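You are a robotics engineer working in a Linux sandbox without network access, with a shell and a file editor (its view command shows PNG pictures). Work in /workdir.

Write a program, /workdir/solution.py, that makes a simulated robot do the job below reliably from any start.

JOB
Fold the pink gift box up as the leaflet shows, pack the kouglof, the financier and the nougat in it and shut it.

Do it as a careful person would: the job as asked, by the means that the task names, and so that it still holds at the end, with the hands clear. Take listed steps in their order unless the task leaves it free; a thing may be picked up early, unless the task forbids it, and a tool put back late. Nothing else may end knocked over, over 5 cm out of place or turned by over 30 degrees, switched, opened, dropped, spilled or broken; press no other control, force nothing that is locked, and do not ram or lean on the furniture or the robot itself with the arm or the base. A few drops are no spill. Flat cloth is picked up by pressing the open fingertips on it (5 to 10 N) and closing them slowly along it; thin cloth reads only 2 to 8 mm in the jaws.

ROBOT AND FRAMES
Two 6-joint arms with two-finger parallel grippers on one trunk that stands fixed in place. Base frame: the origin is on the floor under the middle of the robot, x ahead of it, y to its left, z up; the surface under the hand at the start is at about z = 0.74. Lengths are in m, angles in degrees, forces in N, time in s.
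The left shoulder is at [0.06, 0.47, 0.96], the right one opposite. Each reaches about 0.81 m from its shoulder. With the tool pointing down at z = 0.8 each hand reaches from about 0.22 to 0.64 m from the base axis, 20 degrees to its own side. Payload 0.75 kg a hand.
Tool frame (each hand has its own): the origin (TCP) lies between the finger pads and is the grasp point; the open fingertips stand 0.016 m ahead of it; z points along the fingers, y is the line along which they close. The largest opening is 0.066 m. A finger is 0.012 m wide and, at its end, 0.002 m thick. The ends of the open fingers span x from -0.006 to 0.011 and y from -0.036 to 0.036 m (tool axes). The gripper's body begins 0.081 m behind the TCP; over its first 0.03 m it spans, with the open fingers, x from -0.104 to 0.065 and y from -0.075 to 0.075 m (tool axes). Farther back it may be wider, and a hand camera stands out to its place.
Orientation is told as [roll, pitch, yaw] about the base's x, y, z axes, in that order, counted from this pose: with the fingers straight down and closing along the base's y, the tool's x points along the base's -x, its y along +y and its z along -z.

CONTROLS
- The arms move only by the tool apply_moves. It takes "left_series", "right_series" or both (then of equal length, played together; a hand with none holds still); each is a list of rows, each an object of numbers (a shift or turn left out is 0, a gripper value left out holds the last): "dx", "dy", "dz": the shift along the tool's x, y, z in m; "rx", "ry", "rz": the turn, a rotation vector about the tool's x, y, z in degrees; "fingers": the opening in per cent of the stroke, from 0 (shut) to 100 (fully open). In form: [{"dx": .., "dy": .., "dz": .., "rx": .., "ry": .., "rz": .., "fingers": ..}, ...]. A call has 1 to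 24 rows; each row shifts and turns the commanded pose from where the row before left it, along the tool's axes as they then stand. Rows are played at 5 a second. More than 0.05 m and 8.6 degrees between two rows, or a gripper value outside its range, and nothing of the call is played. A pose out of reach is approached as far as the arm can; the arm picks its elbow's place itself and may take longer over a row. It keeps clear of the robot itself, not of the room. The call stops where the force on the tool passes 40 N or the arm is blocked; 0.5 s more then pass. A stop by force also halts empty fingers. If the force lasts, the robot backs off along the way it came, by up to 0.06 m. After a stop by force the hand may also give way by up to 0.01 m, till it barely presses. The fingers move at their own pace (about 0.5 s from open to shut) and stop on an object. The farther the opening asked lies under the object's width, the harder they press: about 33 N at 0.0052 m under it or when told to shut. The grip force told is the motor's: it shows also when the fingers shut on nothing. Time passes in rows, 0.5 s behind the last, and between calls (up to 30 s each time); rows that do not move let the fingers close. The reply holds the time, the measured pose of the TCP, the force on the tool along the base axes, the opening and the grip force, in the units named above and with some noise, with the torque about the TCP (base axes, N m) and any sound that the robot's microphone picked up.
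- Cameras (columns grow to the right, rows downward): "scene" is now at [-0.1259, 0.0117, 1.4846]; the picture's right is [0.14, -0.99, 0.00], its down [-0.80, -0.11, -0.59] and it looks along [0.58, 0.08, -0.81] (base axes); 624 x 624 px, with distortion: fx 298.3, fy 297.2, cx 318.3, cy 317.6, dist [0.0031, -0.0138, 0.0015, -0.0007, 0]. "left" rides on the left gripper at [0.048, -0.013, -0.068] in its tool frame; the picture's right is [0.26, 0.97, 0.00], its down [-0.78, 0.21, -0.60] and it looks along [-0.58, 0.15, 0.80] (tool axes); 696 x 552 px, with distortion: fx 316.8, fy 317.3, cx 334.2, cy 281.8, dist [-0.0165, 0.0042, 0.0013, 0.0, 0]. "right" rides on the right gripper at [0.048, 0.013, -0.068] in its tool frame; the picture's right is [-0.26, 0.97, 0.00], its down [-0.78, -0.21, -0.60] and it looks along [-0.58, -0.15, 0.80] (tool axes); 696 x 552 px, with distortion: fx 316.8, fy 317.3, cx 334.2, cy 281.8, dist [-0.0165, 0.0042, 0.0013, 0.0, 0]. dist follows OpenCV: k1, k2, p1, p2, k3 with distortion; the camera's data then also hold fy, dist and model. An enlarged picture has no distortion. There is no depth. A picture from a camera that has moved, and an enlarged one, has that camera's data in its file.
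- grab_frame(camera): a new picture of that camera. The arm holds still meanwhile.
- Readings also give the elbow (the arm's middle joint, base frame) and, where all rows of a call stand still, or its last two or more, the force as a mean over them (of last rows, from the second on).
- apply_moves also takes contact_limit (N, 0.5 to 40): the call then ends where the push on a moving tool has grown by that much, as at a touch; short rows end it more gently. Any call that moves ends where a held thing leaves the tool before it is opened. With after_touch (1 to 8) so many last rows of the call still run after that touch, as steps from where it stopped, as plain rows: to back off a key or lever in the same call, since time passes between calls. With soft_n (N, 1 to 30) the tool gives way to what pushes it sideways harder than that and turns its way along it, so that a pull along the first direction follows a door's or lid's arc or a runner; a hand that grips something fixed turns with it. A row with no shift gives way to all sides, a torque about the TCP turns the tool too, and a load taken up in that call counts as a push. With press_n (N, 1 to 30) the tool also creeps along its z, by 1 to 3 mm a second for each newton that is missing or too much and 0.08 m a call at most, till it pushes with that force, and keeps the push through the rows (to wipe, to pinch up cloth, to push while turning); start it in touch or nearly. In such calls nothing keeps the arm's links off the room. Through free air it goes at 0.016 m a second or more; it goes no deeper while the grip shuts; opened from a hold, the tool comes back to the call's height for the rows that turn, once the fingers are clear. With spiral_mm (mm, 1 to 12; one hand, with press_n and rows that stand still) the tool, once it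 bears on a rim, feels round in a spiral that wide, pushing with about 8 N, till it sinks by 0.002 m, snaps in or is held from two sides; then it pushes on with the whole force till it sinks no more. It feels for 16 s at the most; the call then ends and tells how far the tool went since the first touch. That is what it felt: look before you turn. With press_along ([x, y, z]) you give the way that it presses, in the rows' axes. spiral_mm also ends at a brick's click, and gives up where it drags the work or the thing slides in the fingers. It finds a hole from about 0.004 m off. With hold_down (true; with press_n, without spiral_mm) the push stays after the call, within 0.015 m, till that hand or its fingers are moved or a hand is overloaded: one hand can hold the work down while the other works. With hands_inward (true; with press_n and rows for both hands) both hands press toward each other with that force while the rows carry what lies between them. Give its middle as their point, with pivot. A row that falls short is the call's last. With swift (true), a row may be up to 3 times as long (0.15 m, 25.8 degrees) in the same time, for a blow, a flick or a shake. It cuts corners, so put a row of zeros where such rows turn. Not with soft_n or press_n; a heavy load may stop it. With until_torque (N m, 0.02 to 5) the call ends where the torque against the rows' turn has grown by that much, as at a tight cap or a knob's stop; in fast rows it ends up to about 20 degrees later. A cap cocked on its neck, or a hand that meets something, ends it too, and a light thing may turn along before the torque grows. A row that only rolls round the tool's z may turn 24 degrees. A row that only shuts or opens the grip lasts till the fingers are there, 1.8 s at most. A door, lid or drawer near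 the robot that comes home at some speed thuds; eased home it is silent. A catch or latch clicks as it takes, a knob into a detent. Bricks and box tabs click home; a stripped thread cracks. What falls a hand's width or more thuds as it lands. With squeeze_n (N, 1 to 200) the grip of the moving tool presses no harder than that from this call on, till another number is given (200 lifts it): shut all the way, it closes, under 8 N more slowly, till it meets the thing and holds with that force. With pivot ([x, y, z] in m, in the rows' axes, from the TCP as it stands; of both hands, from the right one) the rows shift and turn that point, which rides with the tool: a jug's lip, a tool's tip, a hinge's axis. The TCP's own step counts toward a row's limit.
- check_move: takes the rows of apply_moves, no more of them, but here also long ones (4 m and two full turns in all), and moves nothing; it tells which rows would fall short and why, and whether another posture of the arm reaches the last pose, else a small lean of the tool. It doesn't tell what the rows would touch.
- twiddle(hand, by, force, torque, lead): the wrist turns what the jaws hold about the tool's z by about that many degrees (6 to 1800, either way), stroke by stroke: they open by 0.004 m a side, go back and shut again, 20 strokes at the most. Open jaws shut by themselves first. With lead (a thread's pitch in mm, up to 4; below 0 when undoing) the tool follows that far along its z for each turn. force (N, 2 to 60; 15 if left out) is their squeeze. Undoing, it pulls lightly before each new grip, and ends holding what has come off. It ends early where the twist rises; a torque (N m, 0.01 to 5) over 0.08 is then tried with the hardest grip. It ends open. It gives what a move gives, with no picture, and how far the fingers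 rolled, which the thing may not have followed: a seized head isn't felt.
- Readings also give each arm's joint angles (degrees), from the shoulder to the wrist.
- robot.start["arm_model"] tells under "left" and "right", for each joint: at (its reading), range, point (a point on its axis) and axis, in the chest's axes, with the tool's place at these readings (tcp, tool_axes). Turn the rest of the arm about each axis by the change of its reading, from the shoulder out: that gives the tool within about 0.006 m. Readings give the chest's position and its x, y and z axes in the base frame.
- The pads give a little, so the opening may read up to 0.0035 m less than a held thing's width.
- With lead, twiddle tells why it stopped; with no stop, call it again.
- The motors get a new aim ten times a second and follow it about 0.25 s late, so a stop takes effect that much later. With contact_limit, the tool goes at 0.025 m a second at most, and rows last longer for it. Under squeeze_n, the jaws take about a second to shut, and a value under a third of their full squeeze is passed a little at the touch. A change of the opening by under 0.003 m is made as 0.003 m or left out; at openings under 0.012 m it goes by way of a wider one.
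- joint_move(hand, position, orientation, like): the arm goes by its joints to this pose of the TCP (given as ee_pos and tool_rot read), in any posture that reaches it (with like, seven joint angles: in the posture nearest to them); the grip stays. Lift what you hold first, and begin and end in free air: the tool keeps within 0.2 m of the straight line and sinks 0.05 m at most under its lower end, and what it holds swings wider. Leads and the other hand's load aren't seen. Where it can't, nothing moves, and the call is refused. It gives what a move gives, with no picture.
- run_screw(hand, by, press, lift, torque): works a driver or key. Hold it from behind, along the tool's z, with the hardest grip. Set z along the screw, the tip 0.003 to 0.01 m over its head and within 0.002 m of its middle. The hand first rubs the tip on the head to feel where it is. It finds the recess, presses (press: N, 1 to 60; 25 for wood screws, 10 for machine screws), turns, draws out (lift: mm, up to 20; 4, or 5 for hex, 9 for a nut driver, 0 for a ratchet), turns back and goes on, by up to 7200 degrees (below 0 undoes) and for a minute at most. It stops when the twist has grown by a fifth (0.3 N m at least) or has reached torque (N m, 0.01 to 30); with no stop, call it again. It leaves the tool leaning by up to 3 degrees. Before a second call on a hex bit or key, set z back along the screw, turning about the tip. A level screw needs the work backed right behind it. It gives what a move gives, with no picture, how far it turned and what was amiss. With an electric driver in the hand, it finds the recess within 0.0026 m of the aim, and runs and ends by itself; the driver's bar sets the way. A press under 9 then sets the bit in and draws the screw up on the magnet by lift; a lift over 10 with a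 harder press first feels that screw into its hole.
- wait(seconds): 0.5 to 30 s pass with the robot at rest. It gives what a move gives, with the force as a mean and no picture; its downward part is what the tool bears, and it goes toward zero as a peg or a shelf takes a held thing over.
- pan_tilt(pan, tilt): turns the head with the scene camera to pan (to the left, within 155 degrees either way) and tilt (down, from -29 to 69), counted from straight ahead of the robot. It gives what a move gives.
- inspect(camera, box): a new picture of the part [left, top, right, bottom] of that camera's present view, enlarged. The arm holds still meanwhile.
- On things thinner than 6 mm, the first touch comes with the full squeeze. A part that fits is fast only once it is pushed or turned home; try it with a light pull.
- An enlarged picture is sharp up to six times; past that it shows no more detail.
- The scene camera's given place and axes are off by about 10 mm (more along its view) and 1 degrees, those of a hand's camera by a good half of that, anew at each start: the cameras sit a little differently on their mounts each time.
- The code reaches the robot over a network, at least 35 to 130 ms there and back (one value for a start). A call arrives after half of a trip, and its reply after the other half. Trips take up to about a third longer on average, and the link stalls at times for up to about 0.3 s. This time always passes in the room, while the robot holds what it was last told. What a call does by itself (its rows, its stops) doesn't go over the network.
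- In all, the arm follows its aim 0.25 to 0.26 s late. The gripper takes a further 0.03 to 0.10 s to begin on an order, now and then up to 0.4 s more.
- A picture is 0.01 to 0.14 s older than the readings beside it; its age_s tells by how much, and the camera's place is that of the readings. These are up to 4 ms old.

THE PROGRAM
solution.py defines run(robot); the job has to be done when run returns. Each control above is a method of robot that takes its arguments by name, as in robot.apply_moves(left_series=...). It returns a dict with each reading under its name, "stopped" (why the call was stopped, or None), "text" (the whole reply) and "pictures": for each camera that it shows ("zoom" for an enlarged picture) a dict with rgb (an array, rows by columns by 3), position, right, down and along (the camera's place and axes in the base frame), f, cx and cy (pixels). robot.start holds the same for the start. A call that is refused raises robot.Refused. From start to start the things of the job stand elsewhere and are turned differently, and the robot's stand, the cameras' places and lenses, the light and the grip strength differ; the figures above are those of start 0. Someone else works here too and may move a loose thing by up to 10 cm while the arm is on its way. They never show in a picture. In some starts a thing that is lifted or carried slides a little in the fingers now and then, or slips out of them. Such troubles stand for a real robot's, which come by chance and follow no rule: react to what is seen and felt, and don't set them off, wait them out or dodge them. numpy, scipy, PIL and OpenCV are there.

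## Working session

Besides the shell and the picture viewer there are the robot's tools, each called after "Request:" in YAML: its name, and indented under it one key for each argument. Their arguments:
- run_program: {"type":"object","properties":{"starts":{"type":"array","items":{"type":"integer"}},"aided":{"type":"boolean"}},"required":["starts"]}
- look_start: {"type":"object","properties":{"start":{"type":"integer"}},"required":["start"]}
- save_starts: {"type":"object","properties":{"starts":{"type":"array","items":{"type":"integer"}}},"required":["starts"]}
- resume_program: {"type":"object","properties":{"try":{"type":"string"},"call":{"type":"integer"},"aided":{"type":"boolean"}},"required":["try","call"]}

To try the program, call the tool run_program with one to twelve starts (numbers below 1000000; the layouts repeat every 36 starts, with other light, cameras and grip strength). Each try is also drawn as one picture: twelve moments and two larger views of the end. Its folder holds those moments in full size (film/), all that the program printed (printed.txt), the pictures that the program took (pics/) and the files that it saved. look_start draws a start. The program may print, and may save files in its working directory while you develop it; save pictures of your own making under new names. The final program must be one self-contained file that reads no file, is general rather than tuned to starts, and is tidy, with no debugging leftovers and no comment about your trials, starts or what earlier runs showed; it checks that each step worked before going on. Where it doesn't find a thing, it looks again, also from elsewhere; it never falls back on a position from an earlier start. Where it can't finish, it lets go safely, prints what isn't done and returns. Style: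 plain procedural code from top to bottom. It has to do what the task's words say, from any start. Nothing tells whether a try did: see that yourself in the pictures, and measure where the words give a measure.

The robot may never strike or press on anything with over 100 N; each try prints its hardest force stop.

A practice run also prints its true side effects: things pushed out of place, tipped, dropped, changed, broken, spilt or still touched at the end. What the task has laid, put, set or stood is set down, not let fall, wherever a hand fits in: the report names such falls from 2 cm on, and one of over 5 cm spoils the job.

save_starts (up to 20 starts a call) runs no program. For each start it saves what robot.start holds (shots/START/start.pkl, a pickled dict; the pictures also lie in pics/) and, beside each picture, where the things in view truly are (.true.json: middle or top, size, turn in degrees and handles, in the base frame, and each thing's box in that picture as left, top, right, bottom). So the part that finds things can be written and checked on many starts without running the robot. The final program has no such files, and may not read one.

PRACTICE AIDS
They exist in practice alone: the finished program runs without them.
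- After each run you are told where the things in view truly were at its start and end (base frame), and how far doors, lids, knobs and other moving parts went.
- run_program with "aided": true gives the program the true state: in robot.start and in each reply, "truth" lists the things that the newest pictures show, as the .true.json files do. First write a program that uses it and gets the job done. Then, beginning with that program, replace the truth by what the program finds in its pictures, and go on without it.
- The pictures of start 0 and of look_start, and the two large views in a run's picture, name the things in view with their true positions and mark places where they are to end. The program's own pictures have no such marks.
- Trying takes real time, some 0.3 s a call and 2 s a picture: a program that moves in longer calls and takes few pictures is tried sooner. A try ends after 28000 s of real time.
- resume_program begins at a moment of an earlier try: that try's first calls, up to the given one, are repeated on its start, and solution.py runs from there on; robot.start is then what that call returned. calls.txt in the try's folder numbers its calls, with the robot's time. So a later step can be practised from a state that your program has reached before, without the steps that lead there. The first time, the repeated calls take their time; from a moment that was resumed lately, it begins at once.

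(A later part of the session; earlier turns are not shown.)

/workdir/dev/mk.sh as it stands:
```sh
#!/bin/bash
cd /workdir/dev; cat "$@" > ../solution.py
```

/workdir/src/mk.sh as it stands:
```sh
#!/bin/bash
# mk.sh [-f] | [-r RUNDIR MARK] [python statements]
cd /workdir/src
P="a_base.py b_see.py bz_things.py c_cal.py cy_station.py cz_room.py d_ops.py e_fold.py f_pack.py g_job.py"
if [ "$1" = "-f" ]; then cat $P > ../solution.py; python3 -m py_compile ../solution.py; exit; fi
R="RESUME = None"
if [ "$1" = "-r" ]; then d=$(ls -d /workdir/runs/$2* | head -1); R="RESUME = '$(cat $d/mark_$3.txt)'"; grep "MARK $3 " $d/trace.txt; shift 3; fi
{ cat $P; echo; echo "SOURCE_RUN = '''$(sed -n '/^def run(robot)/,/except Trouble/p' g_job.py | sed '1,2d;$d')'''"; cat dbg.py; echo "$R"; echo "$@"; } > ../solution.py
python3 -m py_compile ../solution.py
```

Request:
run_program:
  starts: [8,3,16,10]
  aided: true

```text
start 8: the program ran to its end; ended at 267 s after 161 calls; force stops 0; side effects: none; picture: runs/070_start8/film.png
truly, at the start (base frame, m): pink gift box middle [0.377, 0.146, 0.741], turned -91.0 degrees; kouglof middle [0.586, -0.151, 0.755], turned 110.0 degrees; pink gift box inside top [0.381, 0.146, 0.743], turned -91.0 degrees; financier middle [0.51, -0.178, 0.753], turned 110.0 degrees; nougat middle [0.435, -0.205, 0.754], turned 110.0 degrees; pink gift box front wall middle [0.297, 0.148, 0.741], turned to 0.0 degrees (shut 90.0, open 0.0); pink gift box right front ear middle [0.295, 0.021, 0.741], turned to -0.0 degrees (shut 90.0, open 0.0); pink gift box back wall middle [0.458, 0.145, 0.741], turned to -0.0 degrees (shut 90.0, open 0.0); pink gift box left front ear middle [0.3, 0.275, 0.741], turned to -0.0 degrees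 (shut 90.0, open 0.0); pink gift box right outer wall middle [0.374, 0.009, 0.741], turned to -0.0 degrees (shut 90.0, open 0.0); pink gift box right inner wall middle [0.373, -0.055, 0.741], turned to 0.0 degrees (shut 90.0, open 0.0); pink gift box left outer wall middle [0.38, 0.284, 0.741], turned to -0.0 degrees (shut 90.0, open 0.0); pink gift box right wall top middle [0.374, -0.023, 0.741], turned to -0.0 degrees (shut 90.0, open 0.0); pink gift box right back ear middle [0.454, 0.018, 0.741], turned to 0.0 degrees (shut 90.0, open 0.0); pink gift box left wall top middle [0.38, 0.316, 0.741], turned to -0.0 degrees (shut 90.0, open 0.0); pink gift box left back ear middle [0.458, 0.272, 0.741], turned to 0.0 degrees (shut 90.0, open 0.0)
truly, at the end (base frame, m): pink gift box middle [0.323, 0.205, 0.741], turned -67.0 degrees; kouglof middle [0.586, -0.151, 0.755], turned 110.0 degrees; pink gift box inside top [0.327, 0.207, 0.743], turned -67.0 degrees; financier middle [0.51, -0.178, 0.753], turned 110.0 degrees; nougat middle [0.435, -0.205, 0.754], turned 110.0 degrees; pink gift box left lid wing middle [0.388, 0.36, 0.826], turned to 0.0 degrees (shut 90.0, open 0.0); pink gift box left back ear middle [0.337, 0.349, 0.763], turned to 0.0 degrees (shut 90.0, open 0.0); pink gift box left inner wall middle [0.245, 0.391, 0.742], turned to 0.0 degrees (shut 90.0, open 0.0); pink gift box left wall top middle [0.258, 0.362, 0.742], turned to 0.0 degrees (shut 90.0, open 0.0); pink gift box left outer wall middle [0.27, 0.332, 0.742], turned to 0.5 degrees (shut 90.0, open 0.0); pink gift box tuck flap middle [0.472, 0.268, 0.888], turned to 14.6 degrees (shut 90.0, open 0.0); pink gift box left front ear middle [0.201, 0.292, 0.742], turned to 0.0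 degrees (shut 90.0, open 0.0); pink gift box lid middle [0.433, 0.251, 0.826], turned to -0.2 degrees (shut 90.0, open 0.0); twine spool middle [0.465, -0.39, 0.757], turned 180.0 degrees; pink gift box back wall middle [0.388, 0.232, 0.764], turned to 51.3 degrees (shut 90.0, open 0.0); pink gift box front wall middle [0.25, 0.174, 0.742], turned to 1.3 degrees (shut 90.0, open 0.0)
truly, parts that move: pink gift box front wall turns from 90 (shut) to 0 (open) degrees: 0 at the start, 0 to 4.9 on the way, 1.3 at the end; pink gift box right front ear turns from 90 (shut) to 0 (open) degrees: -0 at the start, -0 to 0.7 on the way, 0.7 at the end; pink gift box back wall turns from 90 (shut) to 0 (open) degrees: -0 at the start, -0 to 99.6 on the way, 51.3 at the end; pink gift box left front ear turns from 90 (shut) to 0 (open) degrees: -0 at the start, -0 to -0 on the way, 0 at the end; pink gift box right outer wall turns from 90 (shut) to 0 (open) degrees: -0 at the start, -0 to 1 on the way, 0.7 at the end; pink gift box right inner wall turns from 90 (shut) to 0 (open) degrees: 0 at the start, 0 to 0 on the way, -0 at the end; pink gift box left outer wall turns from 90 (shut) to 0 (open) degrees: -0 at the start, -0 to 0.5 on the way, 0.5 at the end; pink gift box right wall top turns from 90 (shut) to 0 (open) degrees: -0 at the start, -0 to 0.4 on the way, 0.4 at the end
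#127 While folding the back wall: the left arm does not reach [550. 301. 893.].
#142 While folding the back wall: the left arm does not reach [549. 300. 893.].
#156 While folding the back wall: the left arm does not reach [549. 300. 893.].
#161 NOT DONE stage 2 folding the back wall did not work

start 3: the program ran to its end; ended at 285 s after 173 calls; force stops 3, the hardest at 48 N; side effects: none; picture: runs/070_start3/film.png
truly, at the start (base frame, m): pink gift box middle [0.305, 0.18, 0.741], turned -99.0 degrees; kouglof middle [0.383, -0.097, 0.755], turned -81.0 degrees; pink gift box inside top [0.309, 0.18, 0.743], turned -99.0 degrees; financier middle [0.462, -0.085, 0.753], turned -81.0 degrees; nougat middle [0.541, -0.073, 0.754], turned -81.0 degrees; pink gift box right inner wall middle [0.274, -0.019, 0.741], turned to 0.0 degrees (shut 90.0, open 0.0); pink gift box right wall top middle [0.279, 0.012, 0.741], turned to -0.0 degrees (shut 90.0, open 0.0); gold cake dish middle [0.462, -0.085, 0.744], turned -81.0 degrees; pink gift box right back ear middle [0.364, 0.042, 0.741], turned to 0.0 degrees (shut 90.0, open 0.0); pink gift box right outer wall middle [0.284, 0.044, 0.741], turned to -0.0 degrees (shut 90.0, open 0.0); pink gift box right lid wing middle [0.445, 0.04, 0.741], turned to 0.0 degrees (shut 90.0, open 0.0); pink gift box back wall middle [0.384, 0.168, 0.741], turned to -0.0 degrees (shut 90.0, open 0.0); pink gift box left back ear middle [0.402, 0.294, 0.741], turned to 0.0 degrees (shut 90.0, open 0.0); pink gift box lid middle [0.462, 0.156, 0.741], turned to -0.0 degrees (shut 90.0, open 0.0); pink gift box left outer wall middle [0.325, 0.316, 0.741], turned to -0.0 degrees (shut 90.0, open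 0.0); pink gift box right front ear middle [0.207, 0.066, 0.741], turned to -0.0 degrees (shut 90.0, open 0.0)
truly, at the end (base frame, m): pink gift box middle [0.245, 0.176, 0.741], turned -44.0 degrees; kouglof middle [0.383, -0.097, 0.755], turned -81.0 degrees; pink gift box inside top [0.247, 0.179, 0.743], turned -44.0 degrees; financier middle [0.462, -0.085, 0.753], turned -81.0 degrees; nougat middle [0.541, -0.073, 0.754], turned -81.0 degrees; pink gift box left lid wing middle [0.224, 0.324, 0.837], turned to 0.0 degrees (shut 90.0, open 0.0); pink gift box tuck flap middle [0.311, 0.245, 0.912], turned to 9.4 degrees (shut 90.0, open 0.0); pink gift box lid middle [0.309, 0.243, 0.837], turned to 32.7 degrees (shut 90.0, open 0.0); pink gift box left back ear middle [0.2, 0.314, 0.763], turned to 0.1 degrees (shut 90.0, open 0.0); twine spool middle [0.415, -0.34, 0.757], turned 180.0 degrees; pink gift box back wall middle [0.293, 0.226, 0.764], turned to 51.7 degrees (shut 90.0, open 0.0); pink gift box left wall top middle [0.122, 0.294, 0.741], turned to 0.0 degrees (shut 90.0, open 0.0); pink gift box left outer wall middle [0.146, 0.271, 0.741], turned to -0.1 degrees (shut 90.0, open 0.0); pink gift box left inner wall middle [0.1, 0.316, 0.741], turned to 0.0 degrees (shut 90.0, open 0.0); pink gift box right lid wing middle [0.394, 0.161, 0.837], turned to -1.3 degrees (shut 90.0, open 0.0); twine spool middle [0.535, -0.34, 0.757], turned 180.0 degrees
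truly, parts that move: pink gift box right inner wall turns from 90 (shut) to 0 (open) degrees: 0 at the start, 0 to 0 on the way, -0 at the end; pink gift box right wall top turns from 90 (shut) to 0 (open) degrees: -0 at the start, -0 to 0.4 on the way, 0.4 at the end; pink gift box right back ear turns from 90 (shut) to 0 (open) degrees: 0 at the start, 0 to 0 on the way, 0 at the end; pink gift box right outer wall turns from 90 (shut) to 0 (open) degrees: -0 at the start, -0 to 0.1 on the way, 0.1 at the end; pink gift box right lid wing turns from 90 (shut) to 0 (open) degrees: 0 at the start, -1.4 to 0.1 on the way, -1.3 at the end; pink gift box back wall turns from 90 (shut) to 0 (open) degrees: -0 at the start, -0 to 97.1 on the way, 51.7 at the end; pink gift box left back ear turns from 90 (shut) to 0 (open) degrees: 0 at the start, 0 to 0.1 on the way, 0.1 at the end; pink gift box lid turns from 90 (shut) to 0 (open) degrees: -0 at the start, -0 to 65.6 on the way, 32.7 at the end
#130 While folding the back wall: a move was stopped: stopped in row 11 (left hand): the force on the tool passed its limit at 42 N (the readings are from after the stop); the commanded pose is now the measured one.
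#149 While folding the back wall: a move was stopped: stopped in row 6 (left hand): the force on the tool passed its limit at 46 N (the readings are from after the stop); the commanded pose is now the measured one.
#167 While folding the back wall: a move was stopped: stopped in row 6 (left hand): the force on the tool passed its limit at 48 N (the readings are from after the stop); the commanded pose is now the measured one.
#173 NOT DONE stage 2 folding the back wall did not work

start 16: the program ran to its end; ended at 625 s after 400 calls; force stops 0; side effects: none; picture: runs/070_start16/film.png
truly, at the start (base frame, m): pink gift box middle [0.381, 0.31, 0.741], turned -92.0 degrees; kouglof middle [0.471, -0.126, 0.755], turned 70.0 degrees; pink gift box inside top [0.385, 0.31, 0.743], turned -92.0 degrees; financier middle [0.396, -0.099, 0.753], turned 70.0 degrees; nougat middle [0.321, -0.072, 0.754], turned 70.0 degrees; gold cake dish middle [0.396, -0.099, 0.744], turned 70.0 degrees; pink gift box right inner wall middle [0.375, 0.109, 0.741], turned to 0.0 degrees (shut 90.0, open 0.0); pink gift box right wall top middle [0.376, 0.14, 0.741], turned to -0.0 degrees (shut 90.0, open 0.0); pink gift box front wall middle [0.301, 0.312, 0.741], turned to 0.0 degrees (shut 90.0, open 0.0); pink gift box right outer wall middle [0.377, 0.173, 0.741], turned to -0.0 degrees (shut 90.0, open 0.0); pink gift box right front ear middle [0.298, 0.185, 0.741], turned to -0.0 degrees (shut 90.0, open 0.0); pink gift box left front ear middle [0.305, 0.44, 0.741], turned to -0.0 degrees (shut 90.0, open 0.0); pink gift box back wall middle [0.462, 0.308, 0.741], turned to -0.0 degrees (shut 90.0, open 0.0); pink gift box right back ear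 middle [0.456, 0.181, 0.741], turned to 0.0 degrees (shut 90.0, open 0.0); pink gift box left outer wall middle [0.385, 0.448, 0.741], turned to -0.0 degrees (shut 90.0, open 0.0); twine spool middle [0.415, -0.29, 0.757], turned 180.0 degrees
truly, at the end (base frame, m): pink gift box middle [0.453, 0.249, 0.741], turned -106.0 degrees; kouglof middle [0.471, -0.126, 0.755], turned 70.0 degrees; pink gift box inside top [0.457, 0.248, 0.743], turned -106.0 degrees; financier middle [0.396, -0.099, 0.753], turned 70.0 degrees; nougat middle [0.321, -0.072, 0.754], turned 70.0 degrees; pink gift box left front ear middle [0.425, 0.389, 0.766], turned to -7.9 degrees (shut 90.0, open 0.0); pink gift box front wall middle [0.394, 0.266, 0.769], turned to 69.8 degrees (shut 90.0, open 0.0); twine spool middle [0.415, -0.29, 0.757], turned 180.0 degrees; pink gift box left outer wall middle [0.49, 0.382, 0.742], turned to 0.0 degrees (shut 90.0, open 0.0); pink gift box left inner wall middle [0.506, 0.442, 0.752], turned to 20.9 degrees (shut 90.0, open 0.0); pink gift box left wall top middle [0.498, 0.413, 0.742], turned to -0.1 degrees (shut 90.0, open 0.0); pink gift box left lid wing middle [0.567, 0.34, 0.842], turned to 0.0 degrees (shut 90.0, open 0.0); pink gift box right front ear middle [0.387, 0.162, 0.775], turned to 97.4 degrees (shut 90.0, open 0.0); pink gift box lid middle [0.535, 0.226, 0.842], turned to -22.6 degrees (shut 90.0, open 0.0); pink gift box left back ear middle [0.55, 0.352, 0.767], turned to -26.7 degrees (shut 90.0, open 0.0); twine spool middle [0.535, -0.29, 0.757], turned 180.0 degrees
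truly, parts that move: pink gift box right inner wall turns from 90 (shut) to 0 (open) degrees: 0 at the start, -0.1 to 45.8 on the way, 22.4 at the end; pink gift box right wall top turns from 90 (shut) to 0 (open) degrees: -0 at the start, -1.4 to 0.5 on the way, 0.2 at the end; pink gift box front wall turns from 90 (shut) to 0 (open) degrees: 0 at the start, 0 to 145.1 on the way, 69.8 at the end; pink gift box right outer wall turns from 90 (shut) to 0 (open) degrees: -0 at the start, -0.1 to 0.1 on the way, 0 at the end; pink gift box right front ear turns from 90 (shut) to 0 (open) degrees: -0 at the start, -19.9 to 163.4 on the way, 97.4 at the end; pink gift box left front ear turns from 90 (shut) to 0 (open) degrees: -0 at the start, -19.9 to 0.1 on the way, -7.9 at the end; pink gift box back wall turns from 90 (shut) to 0 (open) degrees: -0 at the start, -0 to 152.7 on the way, 81.5 at the end; pink gift box right back ear turns from 90 (shut) to 0 (open) degrees: 0 at the start, -51.2 to 0 on the way, -26.7 at the end
#207 While tipping the right inner wall up: the box has been moved.
#362 While folding the right back ear: the right arm does not reach [505. 104. 755.].
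#378 While folding the right back ear: the right arm does not reach [506. 104. 755.].
#394 While folding the right back ear: the right arm does not reach [505. 105. 755.].
#400 NOT DONE stage 4 folding the right back ear did not work

start 10: the program ran to its end; ended at 276 s after 169 calls; force stops 3, the hardest at 44 N; side effects: none; picture: runs/070_start10/film.png
truly, at the start (base frame, m): pink gift box middle [0.218, 0.032, 0.741], turned -80.0 degrees; kouglof middle [0.492, -0.294, 0.755], turned 64.0 degrees; pink gift box inside top [0.221, 0.033, 0.743], turned -80.0 degrees; financier middle [0.42, -0.259, 0.753], turned 64.0 degrees; nougat middle [0.348, -0.224, 0.754], turned 64.0 degrees; twine spool middle [0.435, -0.44, 0.757], turned 180.0 degrees; pink gift box back wall middle [0.297, 0.046, 0.741], turned to -0.0 degrees (shut 90.0, open 0.0); pink gift box right back ear middle [0.318, -0.08, 0.741], turned to 0.0 degrees (shut 90.0, open 0.0); twine spool middle [0.315, -0.44, 0.757], turned 180.0 degrees; pink gift box right outer wall middle [0.242, -0.104, 0.741], turned to -0.0 degrees (shut 90.0, open 0.0); pink gift box lid middle [0.375, 0.06, 0.741], turned to -0.0 degrees (shut 90.0, open 0.0); pink gift box right lid wing middle [0.395, -0.057, 0.741], turned to 0.0 degrees (shut 90.0, open 0.0); pink gift box right wall top middle [0.247, -0.135, 0.741], turned to -0.0 degrees (shut 90.0, open 0.0); pink gift box right inner wall middle [0.253, -0.166, 0.741], turned to -0.0 degrees (shut 90.0, open 0.0); gold cake dish middle [0.42, -0.259, 0.744], turned 64.0 degrees; pink gift box tuck flap middle [0.449, 0.073, 0.741], turned to -0.0 degrees (shut 90.0, open 0.0)
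truly, at the end (base frame, m): pink gift box middle [0.219, 0.154, 0.741], turned -54.0 degrees; kouglof middle [0.492, -0.294, 0.755], turned 64.0 degrees; pink gift box inside top [0.222, 0.156, 0.743], turned -54.0 degrees; financier middle [0.42, -0.259, 0.753], turned 64.0 degrees; nougat middle [0.348, -0.224, 0.754], turned 64.0 degrees; pink gift box left lid wing middle [0.219, 0.299, 0.818], turned to -12.6 degrees (shut 90.0, open 0.0); twine spool middle [0.315, -0.44, 0.757], turned 180.0 degrees; pink gift box tuck flap middle [0.268, 0.189, 0.887], turned to -23.3 degrees (shut 90.0, open 0.0); pink gift box left back ear middle [0.205, 0.301, 0.755], turned to -0.6 degrees (shut 90.0, open 0.0); twine spool middle [0.435, -0.44, 0.757], turned 180.0 degrees; slate platter middle [0.385, 0.52, 0.743], turned -90.0 degrees; pink gift box lid middle [0.285, 0.202, 0.816], turned to 84.2 degrees (shut 90.0, open 0.0); pink gift box left inner wall middle [0.1, 0.316, 0.742], turned to -0.0 degrees (shut 90.0, open 0.0); pink gift box left wall top middle [0.119, 0.291, 0.742], turned to -0.0 degrees (shut 90.0, open 0.0); pink gift box left outer wall middle [0.138, 0.265, 0.742], turned to 0.1 degrees (shut 90.0, open 0.0); pink gift box back wall middle [0.281, 0.199, 0.756], turned to 30.1 degrees (shut 90.0, open 0.0)
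truly, parts that move: pink gift box back wall turns from 90 (shut) to 0 (open) degrees: -0 at the start, -0 to 87.3 on the way, 30.1 at the end; pink gift box right back ear turns from 90 (shut) to 0 (open) degrees: 0 at the start, 0 to 3.2 on the way, 1.3 at the end; pink gift box right outer wall turns from 90 (shut) to 0 (open) degrees: -0 at the start, -0 to 4.7 on the way, 0.4 at the end; pink gift box lid turns from 90 (shut) to 0 (open) degrees: -0 at the start, -0 to 142.7 on the way, 84.2 at the end; pink gift box right lid wing turns from 90 (shut) to 0 (open) degrees: 0 at the start, -12.6 to 0 on the way, -0.9 at the end; pink gift box right wall top turns from 90 (shut) to 0 (open) degrees: -0 at the start, -0 to 0.4 on the way, 0.4 at the end; pink gift box right inner wall turns from 90 (shut) to 0 (open) degrees: -0 at the start, -0 to -0 on the way, -0 at the end; pink gift box tuck flap turns from 90 (shut) to 0 (open) degrees: -0 at the start, -45 to 42.6 on the way, -23.3 at the end
#123 While folding the back wall: a move was stopped: stopped in row 6 (left hand): the force on the tool passed its limit at 44 N (the readings are from after the stop); the commanded pose is now the measured one.
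#144 While folding the back wall: a move was stopped: stopped in row 10 (left hand): the force on the tool passed its limit at 40 N (the readings are from after the stop); the commanded pose is now the measured one.
#161 While folding the back wall: a move was stopped: stopped in row 11 (left hand): the force on the tool passed its limit at 44 N (the readings are from after the stop); the commanded pose is now the measured one.
#169 NOT DONE stage 2 folding the back wall did not work
```

```bash
cd /workdir/runs; sed -n '/== 2/,$p' 070_start3/trace.txt | head -32 | cut -c1-190; echo; sed -n '/lift_lid/,/STOP/p' 070_start10/trace.txt | cut -c1-190
```

```text
  45 == 2 raise_back()
  45 MARK s2 call 45 clock 86.2 real 100
  45 slide [320. 205. -62.]
  50     pressed r[153 0 4 e 3 -1 -1 F 2 -3 25 g0]
  60     pressed l[-62 56 5 e -2 -4 1 F -1 1 21 g0] r[153 0 4 e 3 -0 -1 F 0 -1 22 g0]
  76     pressed r[87 -23 4 e 2 -3 0 F 6 -4 24 g0]
  77 tip_up left flap
 101     peak (319 210 -67) flap 42 l[-22 229 21 e -2 7 8 F 0 5 26 g49] r[87 -23 4 e 1 -3 -0 F 4 -3 27 g0]
 104     look (318 210 -66) flap 20 | q 0.86 
 104 lift_lid
 111     L15 (318 210 -66)  l[-2 225 10 e -2 4 1 F 3 7 1 g66] r[87 -23 4 e 1 -3 -0 F 3 -2 27 g0]
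 113     L16 (316 210 -65) back 31 lid 16 flap 32 l[-5 148 149 e -5 9 -1 F 4 8 0 g66] r[86 -23 4 e 1 -4 -0 F 3 -3 26 g0]
 115     L17 (316 210 -65) lid 13 flap 22 l[-5 150 118 e -5 16 7 F 2 13 6 g66] r[86 -23 4 e 1 -4 -0 F 4 -3 27 g0]
 117     L18 (313 210 -64) back 25 lid 17 flap 10 l[-9 175 94 e -9 17 3 F -3 4 5 g2] r[86 -24 4 e 0 -4 -0 F 5 -3 28 g0]
 119     L21 (314 210 -64) back 96 lid 14 flap 2 l[-2 7 153 e -2 -2 4 F 2 2 4 g2] r[86 -24 4 e 0 -4 -0 F 2 -0 25 g0]
 121     peak (314 210 -64)  l[-2 6 153 e -2 -2 4 F 2 1 4 g2] r[86 -24 4 e 0 -4 -0 F 4 -2 25 g0]
 123     L24 (316 210 -65) back 47 lid 4 l[-5 151 124 e -5 6 -0 F -5 -2 0 g2] r[86 -23 4 e 0 -4 -0 F 2 -2 26 g0]
 125     L25 (316 210 -65) flap 9 l[-1 194 179 e -1 2 -2 F -4 -5 -1 g50] r[86 -23 4 e 0 -4 -0 F 2 -3 26 g0]
 126     look (316 210 -65)  | q 0.85 
 126 overfold_back
 130     STOP stopped in row 11 (left hand): the force on the tool passed its limit at 42 N (the readings are from after the stop); the commanded pose is now the measured one
 130 PRINT While folding the back wall: a move was stopped: stopped in row 11 (left hand): the force on the tool passed its limit at 42 N (the readings are from after the stop); the commande
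 130 withdraw
 138     look (272 189 -54) back 52 lid 28 | q 0.39 E [24.3 11.1 -8.7] back -1!52 lid -3!28
 145     pressed r[87 -22 4 e 2 -3 0 F 1 -3 26 g0]
 146 overfold_back
 149     STOP stopped in row 6 (left hand): the force on the tool passed its limit at 46 N (the readings are from after the stop); the commanded pose is now the measured one
 149 PRINT While folding the back wall: a move was stopped: stopped in row 6 (left hand): the force on the tool passed its limit at 46 N (the readings are from after the stop); the commanded
 149 withdraw
 155     look (261 184 -51) lid 32 | q 0.94 
 163     pressed r[86 -23 4 e 2 -3 0 F 3 -2 28 g0]
 164 overfold_back

 100 lift_lid
 105     L15 (277 184 -60)  l[-1 222 7 e -1 3 -1 F 4 6 -1 g66] r[87 -19 4 e 1 -1 0 F 3 -3 28 g0]
 107     L16 (275 184 -59) back 17 lid 37 flap 33 l[-4 141 146 e -4 8 -3 F 1 6 1 g66] r[87 -20 4 e 1 -1 0 F 3 -2 27 g0]
 109     L17 (275 184 -59) back 12 flap 22 l[-3 145 114 e -3 10 3 F 2 8 2 g66] r[87 -20 4 e 1 -1 0 F 4 -3 27 g0]
 111     L18 (275 184 -59) back 8 lid 45 flap -1 l[-4 169 89 e -4 10 -1 F -2 1 2 g2] r[86 -20 4 e 1 -1 0 F 2 -2 27 g0]
 113     L21 (274 184 -59) back 87 lid 29 flap -5 l[-1 9 149 e -1 0 -1 F -1 2 1 g2] r[86 -19 4 e 1 -1 0 F 3 -2 26 g0]
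 115     peak (274 184 -59)  l[-1 9 149 e -1 0 -1 F -0 2 1 g2] r[86 -19 4 e 1 -1 0 F 2 -3 26 g0]
 117     L24 (274 184 -59) back 39 lid 19 l[-4 149 123 e -4 3 -1 F -4 -3 -0 g2] r[86 -19 4 e 1 -1 0 F 3 -2 26 g0]
 119     L25 (275 184 -59) flap 2 l[-4 194 175 e -4 2 -6 F 1 -0 -3 g50] r[86 -19 4 e 1 -1 0 F 2 -2 26 g0]
 120     look (275 184 -59)  | q 0.83  back 44!39 lid 10!19 flap 10!2
 120 overfold_back
 123     STOP stopped in row 6 (left hand): the force on the tool passed its limit at 44 N (the readings are from after the stop); the commanded pose is now the measured one
```

```bash
cd /workdir/runs; sed -n '/overfold_back/,$p' 070_start16/trace.txt | grep -v "MARK\|PRINT" | head -48 | cut -c1-170
```

```text
 158 overfold_back
 166     peak (318 220 -62) back 153 lid -47 lbe -51 rbe -51 l[3 26 17 e 3 -3 5 F 1 6 17 g46] r[88 -26 4 e 3 -7 -1 F 1 -3 22 g0]
 169     look (318 220 -62) back 88 lid -23 rbe -27 | q 0.94  lbe -26!-51
 169 == 3 raise_front()
 169 slide [ 390.  240. -105.]
 174     look (318 221 -62) lbe -27 | q 0.90  lbe -51!-27
 181     pressed r[151 -6 4 e 1 -6 -1 F -1 2 19 g0]
 191     pressed l[-35 -6 4 e -5 -1 -0 F -6 -1 27 g0] r[151 -6 4 e 1 -6 -1 F -0 3 17 g0]
 205 tip_up left right inner
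 207 withdraw
 210     look (399 240 -103) back 82 | q 0.90 
 210 tip_up left right inner
 233     look (406 248 -104) ri 4 | q 0.87 
 233 tip_up left right inner
 259     peak (414 243 -106) ri 46 l[196 -26 23 e 6 2 7 F 0 -7 27 g52]
 262     look (420 252 -105) ri 22 | q 0.86 
 262 tip_up left left inner
 288     peak (439 253 -103) li 43 l[-198 -20 24 e -9 9 4 F 1 -9 22 g51]
 291     look (440 252 -104) li 21 | q 0.92 
 291 tip_up left front
 313     peak (444 253 -103) front 38 l[-97 -68 22 e -2 2 4 F 2 -10 21 g54]
 316     look (448 252 -104) front 18 | q 0.93 
 325     pressed r[139 5 3 e 4 -1 -0 F -4 1 20 g0]
 326 fold_front
 336     peak (453 249 -106) front 145 lfe -20 rfe -20 l[57 5 37 e 2 3 4 F -1 -8 8 g40] r[140 6 3 e 5 0 -0 F -2 -0 23 g0]
 339     look (453 249 -106) front 86 lfe -8 rfe -8 | q 0.82 
 339 == 4 raise_strip("right")
 349     pressed l[-31 -5 3 e -1 -5 0 F -0 -4 26 g0]
 350 fold_ear right front
 350     plan r (25,0,46,270) | q2 1 box -4
 358     peak (453 249 -106) front 70 rfe 163 l[-32 -4 3 e -1 -5 0 F 0 -5 30 g0] r[77 -39 20 e -5 -14 -4 F 6 1 3 g0]
 361     look (453 249 -106) rfe 97 | q 0.73  front 87!70
 361 fold_ear right back
 361     plan r (-5,0,46,225) | q2 -9
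 362 withdraw
 368     look (453 249 -106)  | q 0.89 
 376     pressed l[-31 -5 3 e -1 -5 0 F 0 -5 28 g0]
 377 fold_ear right back
 377     plan r (-5,0,46,225) | q2 -9
 378 withdraw
 384     look (453 249 -106)  | q 0.89 
 392     pressed l[-31 -4 3 e -0 -4 0 F -4 -3 25 g0]
 393 fold_ear right back
 393     plan r (-5,0,46,225) | q2 -9
 394 withdraw
 400     look (453 249 -106)  | q 0.90 
 400 withdraw
```

```bash
cd /workdir; ls; ls src; wc -l src/*.py; cat mk.sh; ls runs | tail -20
```

```text
__pycache__
dev
pics
runs
shots
solution.py
src
start0
a_base.py
b_see.py
bz_things.py
c_cal.py
chk.py
cy_station.py
cz_room.py
d_ops.py
data.py
data2.py
dbg.py
dry.py
e_fold.py
f_pack.py
g_job.py
lay.py
mk.sh
off.py
old
remark.py
smap.py
v1.py
   301 src/a_base.py
   311 src/b_see.py
   120 src/bz_things.py
   113 src/c_cal.py
    36 src/chk.py
    52 src/cy_station.py
   109 src/cz_room.py
   170 src/d_ops.py
    16 src/data.py
    17 src/data2.py
   129 src/dbg.py
    55 src/dry.py
   345 src/e_fold.py
   187 src/f_pack.py
   201 src/g_job.py
    22 src/lay.py
     4 src/off.py
    16 src/remark.py
    23 src/smap.py
    11 src/v1.py
  2238 total
061_start8
062_start8
063_start8
064_start8
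065_start8
066_start8
067_start8
068_start8
069_start0
069_start10
069_start11
069_start13
069_start14
069_start16
069_start3
069_start7
070_start10
070_start16
070_start3
070_start8cat: mk.sh: No such file or directory
```

```bash
cd /workdir/src; cat mk.sh; cat a_base.py
```

```text
#!/bin/bash
# mk.sh [-f] | [-r RUNDIR MARK] [python statements]
cd /workdir/src
P="a_base.py b_see.py bz_things.py c_cal.py cy_station.py cz_room.py d_ops.py e_fold.py f_pack.py g_job.py"
if [ "$1" = "-f" ]; then cat $P > ../solution.py; python3 -m py_compile ../solution.py; exit; fi
R="RESUME = None"
if [ "$1" = "-r" ]; then d=$(ls -d /workdir/runs/$2* | head -1); R="RESUME = '$(cat $d/mark_$3.txt)'"; grep "MARK $3 " $d/trace.txt; shift 3; fi
{ cat $P; echo; echo "SOURCE_RUN = '''$(sed -n '/^def run(robot)/,/except Trouble/p' g_job.py | sed '1,2d;$d')'''"; cat dbg.py; echo "$R"; echo "$@"; } > ../solution.py
python3 -m py_compile ../solution.py
"""Fold the pink gift box, pack the three cakes in it and shut it.

Lengths are in mm, angles in degrees, forces in N.  A pose is a pair: the point
midway between the fingertips, and the tool's axes as the columns of a matrix.
The box frame has u to the right along the box, v toward the lid and z up.
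"""
import itertools
import math
import re
from types import SimpleNamespace

import cv2
import numpy as np
from scipy.optimize import least_squares
from scipy.spatial import cKDTree
from scipy.spatial.transform import Rotation

X, Y, Z = np.eye(3)
HANDS = {"left": 1, "right": -1}
TABLE = 740.0
CARD = 3.0

state = SimpleNamespace(carrying=False, holds={}, clicks=0)


class Trouble(Exception):
    """A step did not go as planned."""


# ---------------------------------------------------------------- geometry

def vec(*values):
    return np.array(values, float)


def unit(v):
    return np.asarray(v, float) / np.linalg.norm(v)


def sin(angle):
    return math.sin(math.radians(angle))


def cos(angle):
    return math.cos(math.radians(angle))


def wrap(angle, period=360):
    return (angle + period / 2) % period - period / 2


def turn(axis, angle):
    """Rotation about a unit axis."""
    return cv2.Rodrigues(np.asarray(axis, float) * math.radians(angle))[0]


def rotation_vector(matrix):
    return Rotation.from_matrix(matrix).as_rotvec(degrees=True)


def tool_axes(shaft, closing):
    """Tool axes for a hand that stands along `shaft` from its tips and closes along `closing`."""
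    z = -unit(shaft)
    y = unit(closing - z * (closing @ z))
    return np.column_stack([np.cross(y, z), y, z])


def direction(azimuth, tilt):
    """Unit vector that leans by `tilt` from the vertical toward `azimuth`."""
    return vec(sin(tilt) * cos(azimuth), sin(tilt) * sin(azimuth), cos(tilt))


# ---------------------------------------------------------------- arm model

UPPER_ARM, ELBOW_SET, FOREARM = math.hypot(300, 60), math.degrees(math.atan2(60, 300)), 300.0
WRIST_TO_TIPS = vec(3.5, 0, 215.7)
TCP_TO_TIPS = vec(3.5, 0, 16)
FLANGE = np.array([[0, 0, 1.0], [0, 1, 0], [-1, 0, 0]])
TOOL_DOWN = np.diag([-1.0, 1, -1])
JOINT_LOW = vec(-170, -100, 8, -165, 4, -172)
JOINT_HIGH = vec(170, 68, 172, 165, 123, 172)
STIFFNESS = vec(1500, 5300, 3500, 1000, 1200, 500)  # N mm per degree
FRICTION = vec(0.2, 0.5, 0.4, 0.15, 0.1, 0.3)       # degrees by which a moving joint trails
OPEN = 66.0


def shoulder(hand):
    return vec(60, 470 * HANDS[hand], 960)


def chain(hand, q):
    """Pose of the tool, and a point on and the direction of each joint's axis."""
    side, base = HANDS[hand], shoulder(hand)
    waist = turn(Z, -side * q[0])
    elbow = base + waist @ turn(Y, q[1] + ELBOW_SET) @ Z * UPPER_ARM
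    forearm = waist @ turn(Y, q[1] + q[2] - 90)
    wrist = elbow + forearm[:, 0] * FOREARM
    rolled = forearm @ turn(X, -side * q[3])
    bent = rolled @ turn(Y, q[4])
    axes = bent @ turn(X, -side * q[5]) @ FLANGE
    pivots = np.array([base, base, elbow, wrist, wrist, wrist])
    lines = np.array([-side * Z, waist[:, 1], waist[:, 1], -side * forearm[:, 0], rolled[:, 1], -side * bent[:, 0]])
    return (wrist + axes @ WRIST_TO_TIPS, axes), pivots, lines


def forward(hand, q):
    return chain(hand, q)[0]


def inverse(hand, pose):
    """Joint angles for a pose; NaN where the arm is too short."""
    side = HANDS[hand]
    wrist = pose[0] - pose[1] @ WRIST_TO_TIPS - shoulder(hand)
    cosine = (wrist @ wrist - UPPER_ARM ** 2 - FOREARM ** 2) / (2 * UPPER_ARM * FOREARM)
    if cosine > 1:
        return np.full(6, np.nan)
    azimuth, bend = math.degrees(math.atan2(wrist[1], wrist[0])), math.degrees(math.acos(cosine))
    lean = math.degrees(math.atan2(math.hypot(*wrist[:2]), wrist[2])
                        - math.atan2(FOREARM * sin(bend), UPPER_ARM + FOREARM * cosine))
    m = (turn(Z, azimuth) @ turn(Y, lean + bend - 90)).T @ pose[1] @ FLANGE.T
    roll, pitch, spin = np.degrees([math.atan2(m[1, 0], -m[2, 0]), math.acos(np.clip(m[0, 0], -1, 1)),
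                                    math.atan2(m[0, 1], m[0, 2])])
    return vec(-side * azimuth, lean - ELBOW_SET, bend + ELBOW_SET, -side * roll, pitch, -side * spin)


def reachable(hand, pose, margin=0.0):
    q = inverse(hand, pose) - state.arms[hand].offset
    return bool(np.all((q > JOINT_LOW + margin) & (q < JOINT_HIGH - margin)))


# ---------------------------------------------------------------- motion

def call(name, **arguments):
    reply = getattr(state.robot, name)(**arguments)
    if "left_ee_pos" in reply:
        state.reading = reply
    state.clicks += bool(re.search(r"heard:.*click", reply["text"]))
    return reply


def read_pose(hand):
    axes = Rotation.from_euler("xyz", state.reading[hand + "_tool_rot"], degrees=True).as_matrix() @ TOOL_DOWN
    return 1000 * np.array(state.reading[hand + "_ee_pos"]) + axes @ TCP_TO_TIPS, axes


def read_joints(hand):
    return inverse(hand, read_pose(hand))


def actual(hand):
    """Where the tool really is: the readings corrected by the calibration."""
    return forward(hand, read_joints(hand) + state.arms[hand].offset)


def force(hand):
    return np.array(state.reading[hand + "_ft_force"])


def gap(hand):
    return 1000 * state.reading[hand + "_finger_gap"]


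def new_arm(hand):
    """offset: true minus read joint angles; sag: read minus commanded; way: each joint's last direction."""
    return SimpleNamespace(offset=np.zeros(6), sag=np.zeros(6), way=np.zeros(6), command=read_pose(hand),
                           aim=read_pose(hand), joints=read_joints(hand), push=np.zeros(3), opening=OPEN)


def key(point, axes, opening=None, push=(0, 0, 0)):
    """A waypoint: a pose, the opening there, and the force that the tips are to exert there."""
    return SimpleNamespace(pose=(np.asarray(point, float), axes), opening=opening, push=np.asarray(push, float))


def between(a, b, share):
    twist = rotation_vector(a[1].T @ b[1])
    return a[0] + (b[0] - a[0]) * share, a[1] @ turn(twist, share)


def distance(a, b, step, angle):
    """The number of rows that it takes from pose a to pose b."""
    return max(np.linalg.norm(b[0] - a[0]) / step, np.linalg.norm(rotation_vector(a[1].T @ b[1])) / angle)


def interpolate(hand, keys, step, angle):
    arm = state.arms[hand]
    last, rows = key(*arm.aim, arm.opening, arm.push), []
    for k in keys:
        opening = last.opening if k.opening is None else k.opening
        count = max(1, math.ceil(max(distance(last.pose, k.pose, step, angle), abs(opening - last.opening) / 25,
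                                     np.linalg.norm(k.push - last.push) / 5) - 1e-6))
        for share in np.arange(1, count + 1) / count:
            rows.append(key(*between(last.pose, k.pose, share), last.opening + (opening - last.opening) * share,
                            last.push + (k.push - last.push) * share))
        last = rows[-1]
    return rows


def compensate(hand, row):
    """The pose to command so that the soft, sticky joints come to this row and exert its force."""
    arm = state.arms[hand]
    if not reachable(hand, row.pose):
        raise Trouble("the %s arm does not reach %s" % (hand, np.round(row.pose[0])))
    q = inverse(hand, row.pose)
    _, pivots, lines = chain(hand, q)
    give = np.cross(lines, row.pose[0] - pivots) @ row.push / STIFFNESS
    change = q - arm.joints + give - getattr(arm, "give", 0)
    arm.way = np.clip(arm.way + change / 0.06, -1, 1)
    arm.joints, arm.give, arm.aim, arm.push, arm.opening = q, give, row.pose, row.push, row.opening
    return forward(hand, q - arm.offset - arm.sag + arm.way * FRICTION + give)


def series(hand, commands):
    arm, rows = state.arms[hand], []
    for (point, axes), opening in commands:
        start, frame = arm.command
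        shift = frame.T @ (point - start - (axes - frame) @ TCP_TO_TIPS) / 1000
        values = [*shift, *rotation_vector(frame.T @ axes), np.clip(100 * opening / OPEN, 0, 100)]
        rows.append(dict(zip(("dx", "dy", "dz", "rx", "ry", "rz", "fingers"), map(float, values))))
        arm.command = point, axes
    return rows


def in_short_steps(commands):
    """The commands, each a pose and an opening for each hand, with more between those that lie too far apart."""
    last, result = {hand: state.arms[hand].command for hand in commands[0]}, []
    for command in commands:
        parts = max(1, math.ceil(max(distance(last[hand], pose, 46, 8.2) for hand, (pose, _) in command.items())))
        result += [{hand: (between(last[hand], pose, part / parts), opening) for hand, (pose, opening) in command.items()}
                   for part in range(1, parts + 1)]
        last = {hand: pose for hand, (pose, _) in command.items()}
    return result


def resume_from_here(hand):
    arm = state.arms[hand]
    arm.command, arm.aim, arm.push, arm.give = read_pose(hand), actual(hand), np.zeros(3), 0
    arm.joints, arm.way = inverse(hand, arm.aim), np.zeros(6)


def play(paths, **options):
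    """Play rows, given for one hand or both, in calls of at most 24."""
    for hand, rows in paths.items():
        for row in rows:
            if not reachable(hand, row.pose):
                raise Trouble("the %s arm does not reach %s" % (hand, np.round(row.pose[0])))
    queue = [{hand: (compensate(hand, row), row.opening) for hand, rows in paths.items() for row in rows[i:i + 1] or rows[-1:]}
             for i in range(max(map(len, paths.values())))]
    while queue:
        queue = in_short_steps(queue)
        idle = {hand: (arm.command, arm.opening) for hand, arm in state.arms.items()}
        rows = {hand + "_series": series(hand, [command[hand] for command in queue[:24]]) for hand in queue[0]}
        stopped = call("apply_moves", **rows, **options)["stopped"]
        if not stopped:
            queue = queue[24:]
            continue
        row = re.search(r"row (\d+).*held thing left", stopped)
        if state.carrying or not row:
            for hand in HANDS:
                resume_from_here(hand)
            raise Trouble("a move was stopped: " + stopped)
        # Card that slides off a finger is no mishap: both hands take up their commands again.
        for hand, arm in state.arms.items():
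            arm.command = read_pose(hand)
        queue = [{**idle, **command} for command in queue[int(row.group(1)) - 1:]]


def move(hand, *keys, step=30.0, angle=7.0, **options):
    """Go through waypoints on straight lines, by at most `step` and `angle` a row."""
    play({hand: interpolate(hand, keys, step, angle)}, **options)


def joint_rows(hand, first, last):
    """Rows that go from one waypoint to another by the joints, which is safe from the wrist's limits."""
    start, end = inverse(hand, first.pose), inverse(hand, last.pose)
    probes = [forward(hand, start + (end - start) * share) for share in np.linspace(0, 1, 9)]
    count = math.ceil(8 * max(distance(a, b, 36, 7.2) for a, b in zip(probes, probes[1:])) - 1e-3)
    opening = state.arms[hand].opening if last.opening is None else last.opening
    return [key(*forward(hand, start + (end - start) * i / count), opening) for i in range(1, count + 1)]


def here(hand):
    arm = state.arms[hand]
    return key(*arm.aim, arm.opening)


def swing(hand, goal):
    if not reachable(hand, goal.pose):
        raise Trouble("the %s arm does not reach %s" % (hand, np.round(goal.pose[0])))
    return joint_rows(hand, here(hand), goal) or [goal]


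def settle(hand, tolerance=1.2):
    """In free air: learn how the joints sag here, and make up for it."""
    arm = state.arms[hand]
    for _ in range(3):
        if np.linalg.norm(actual(hand)[0] - arm.aim[0]) < tolerance:
            return
        reached = read_joints(hand) + arm.offset
        arm.sag = arm.sag + reached - arm.joints
        arm.joints = reached
        play({hand: [key(*arm.aim, arm.opening)] * 2})
```

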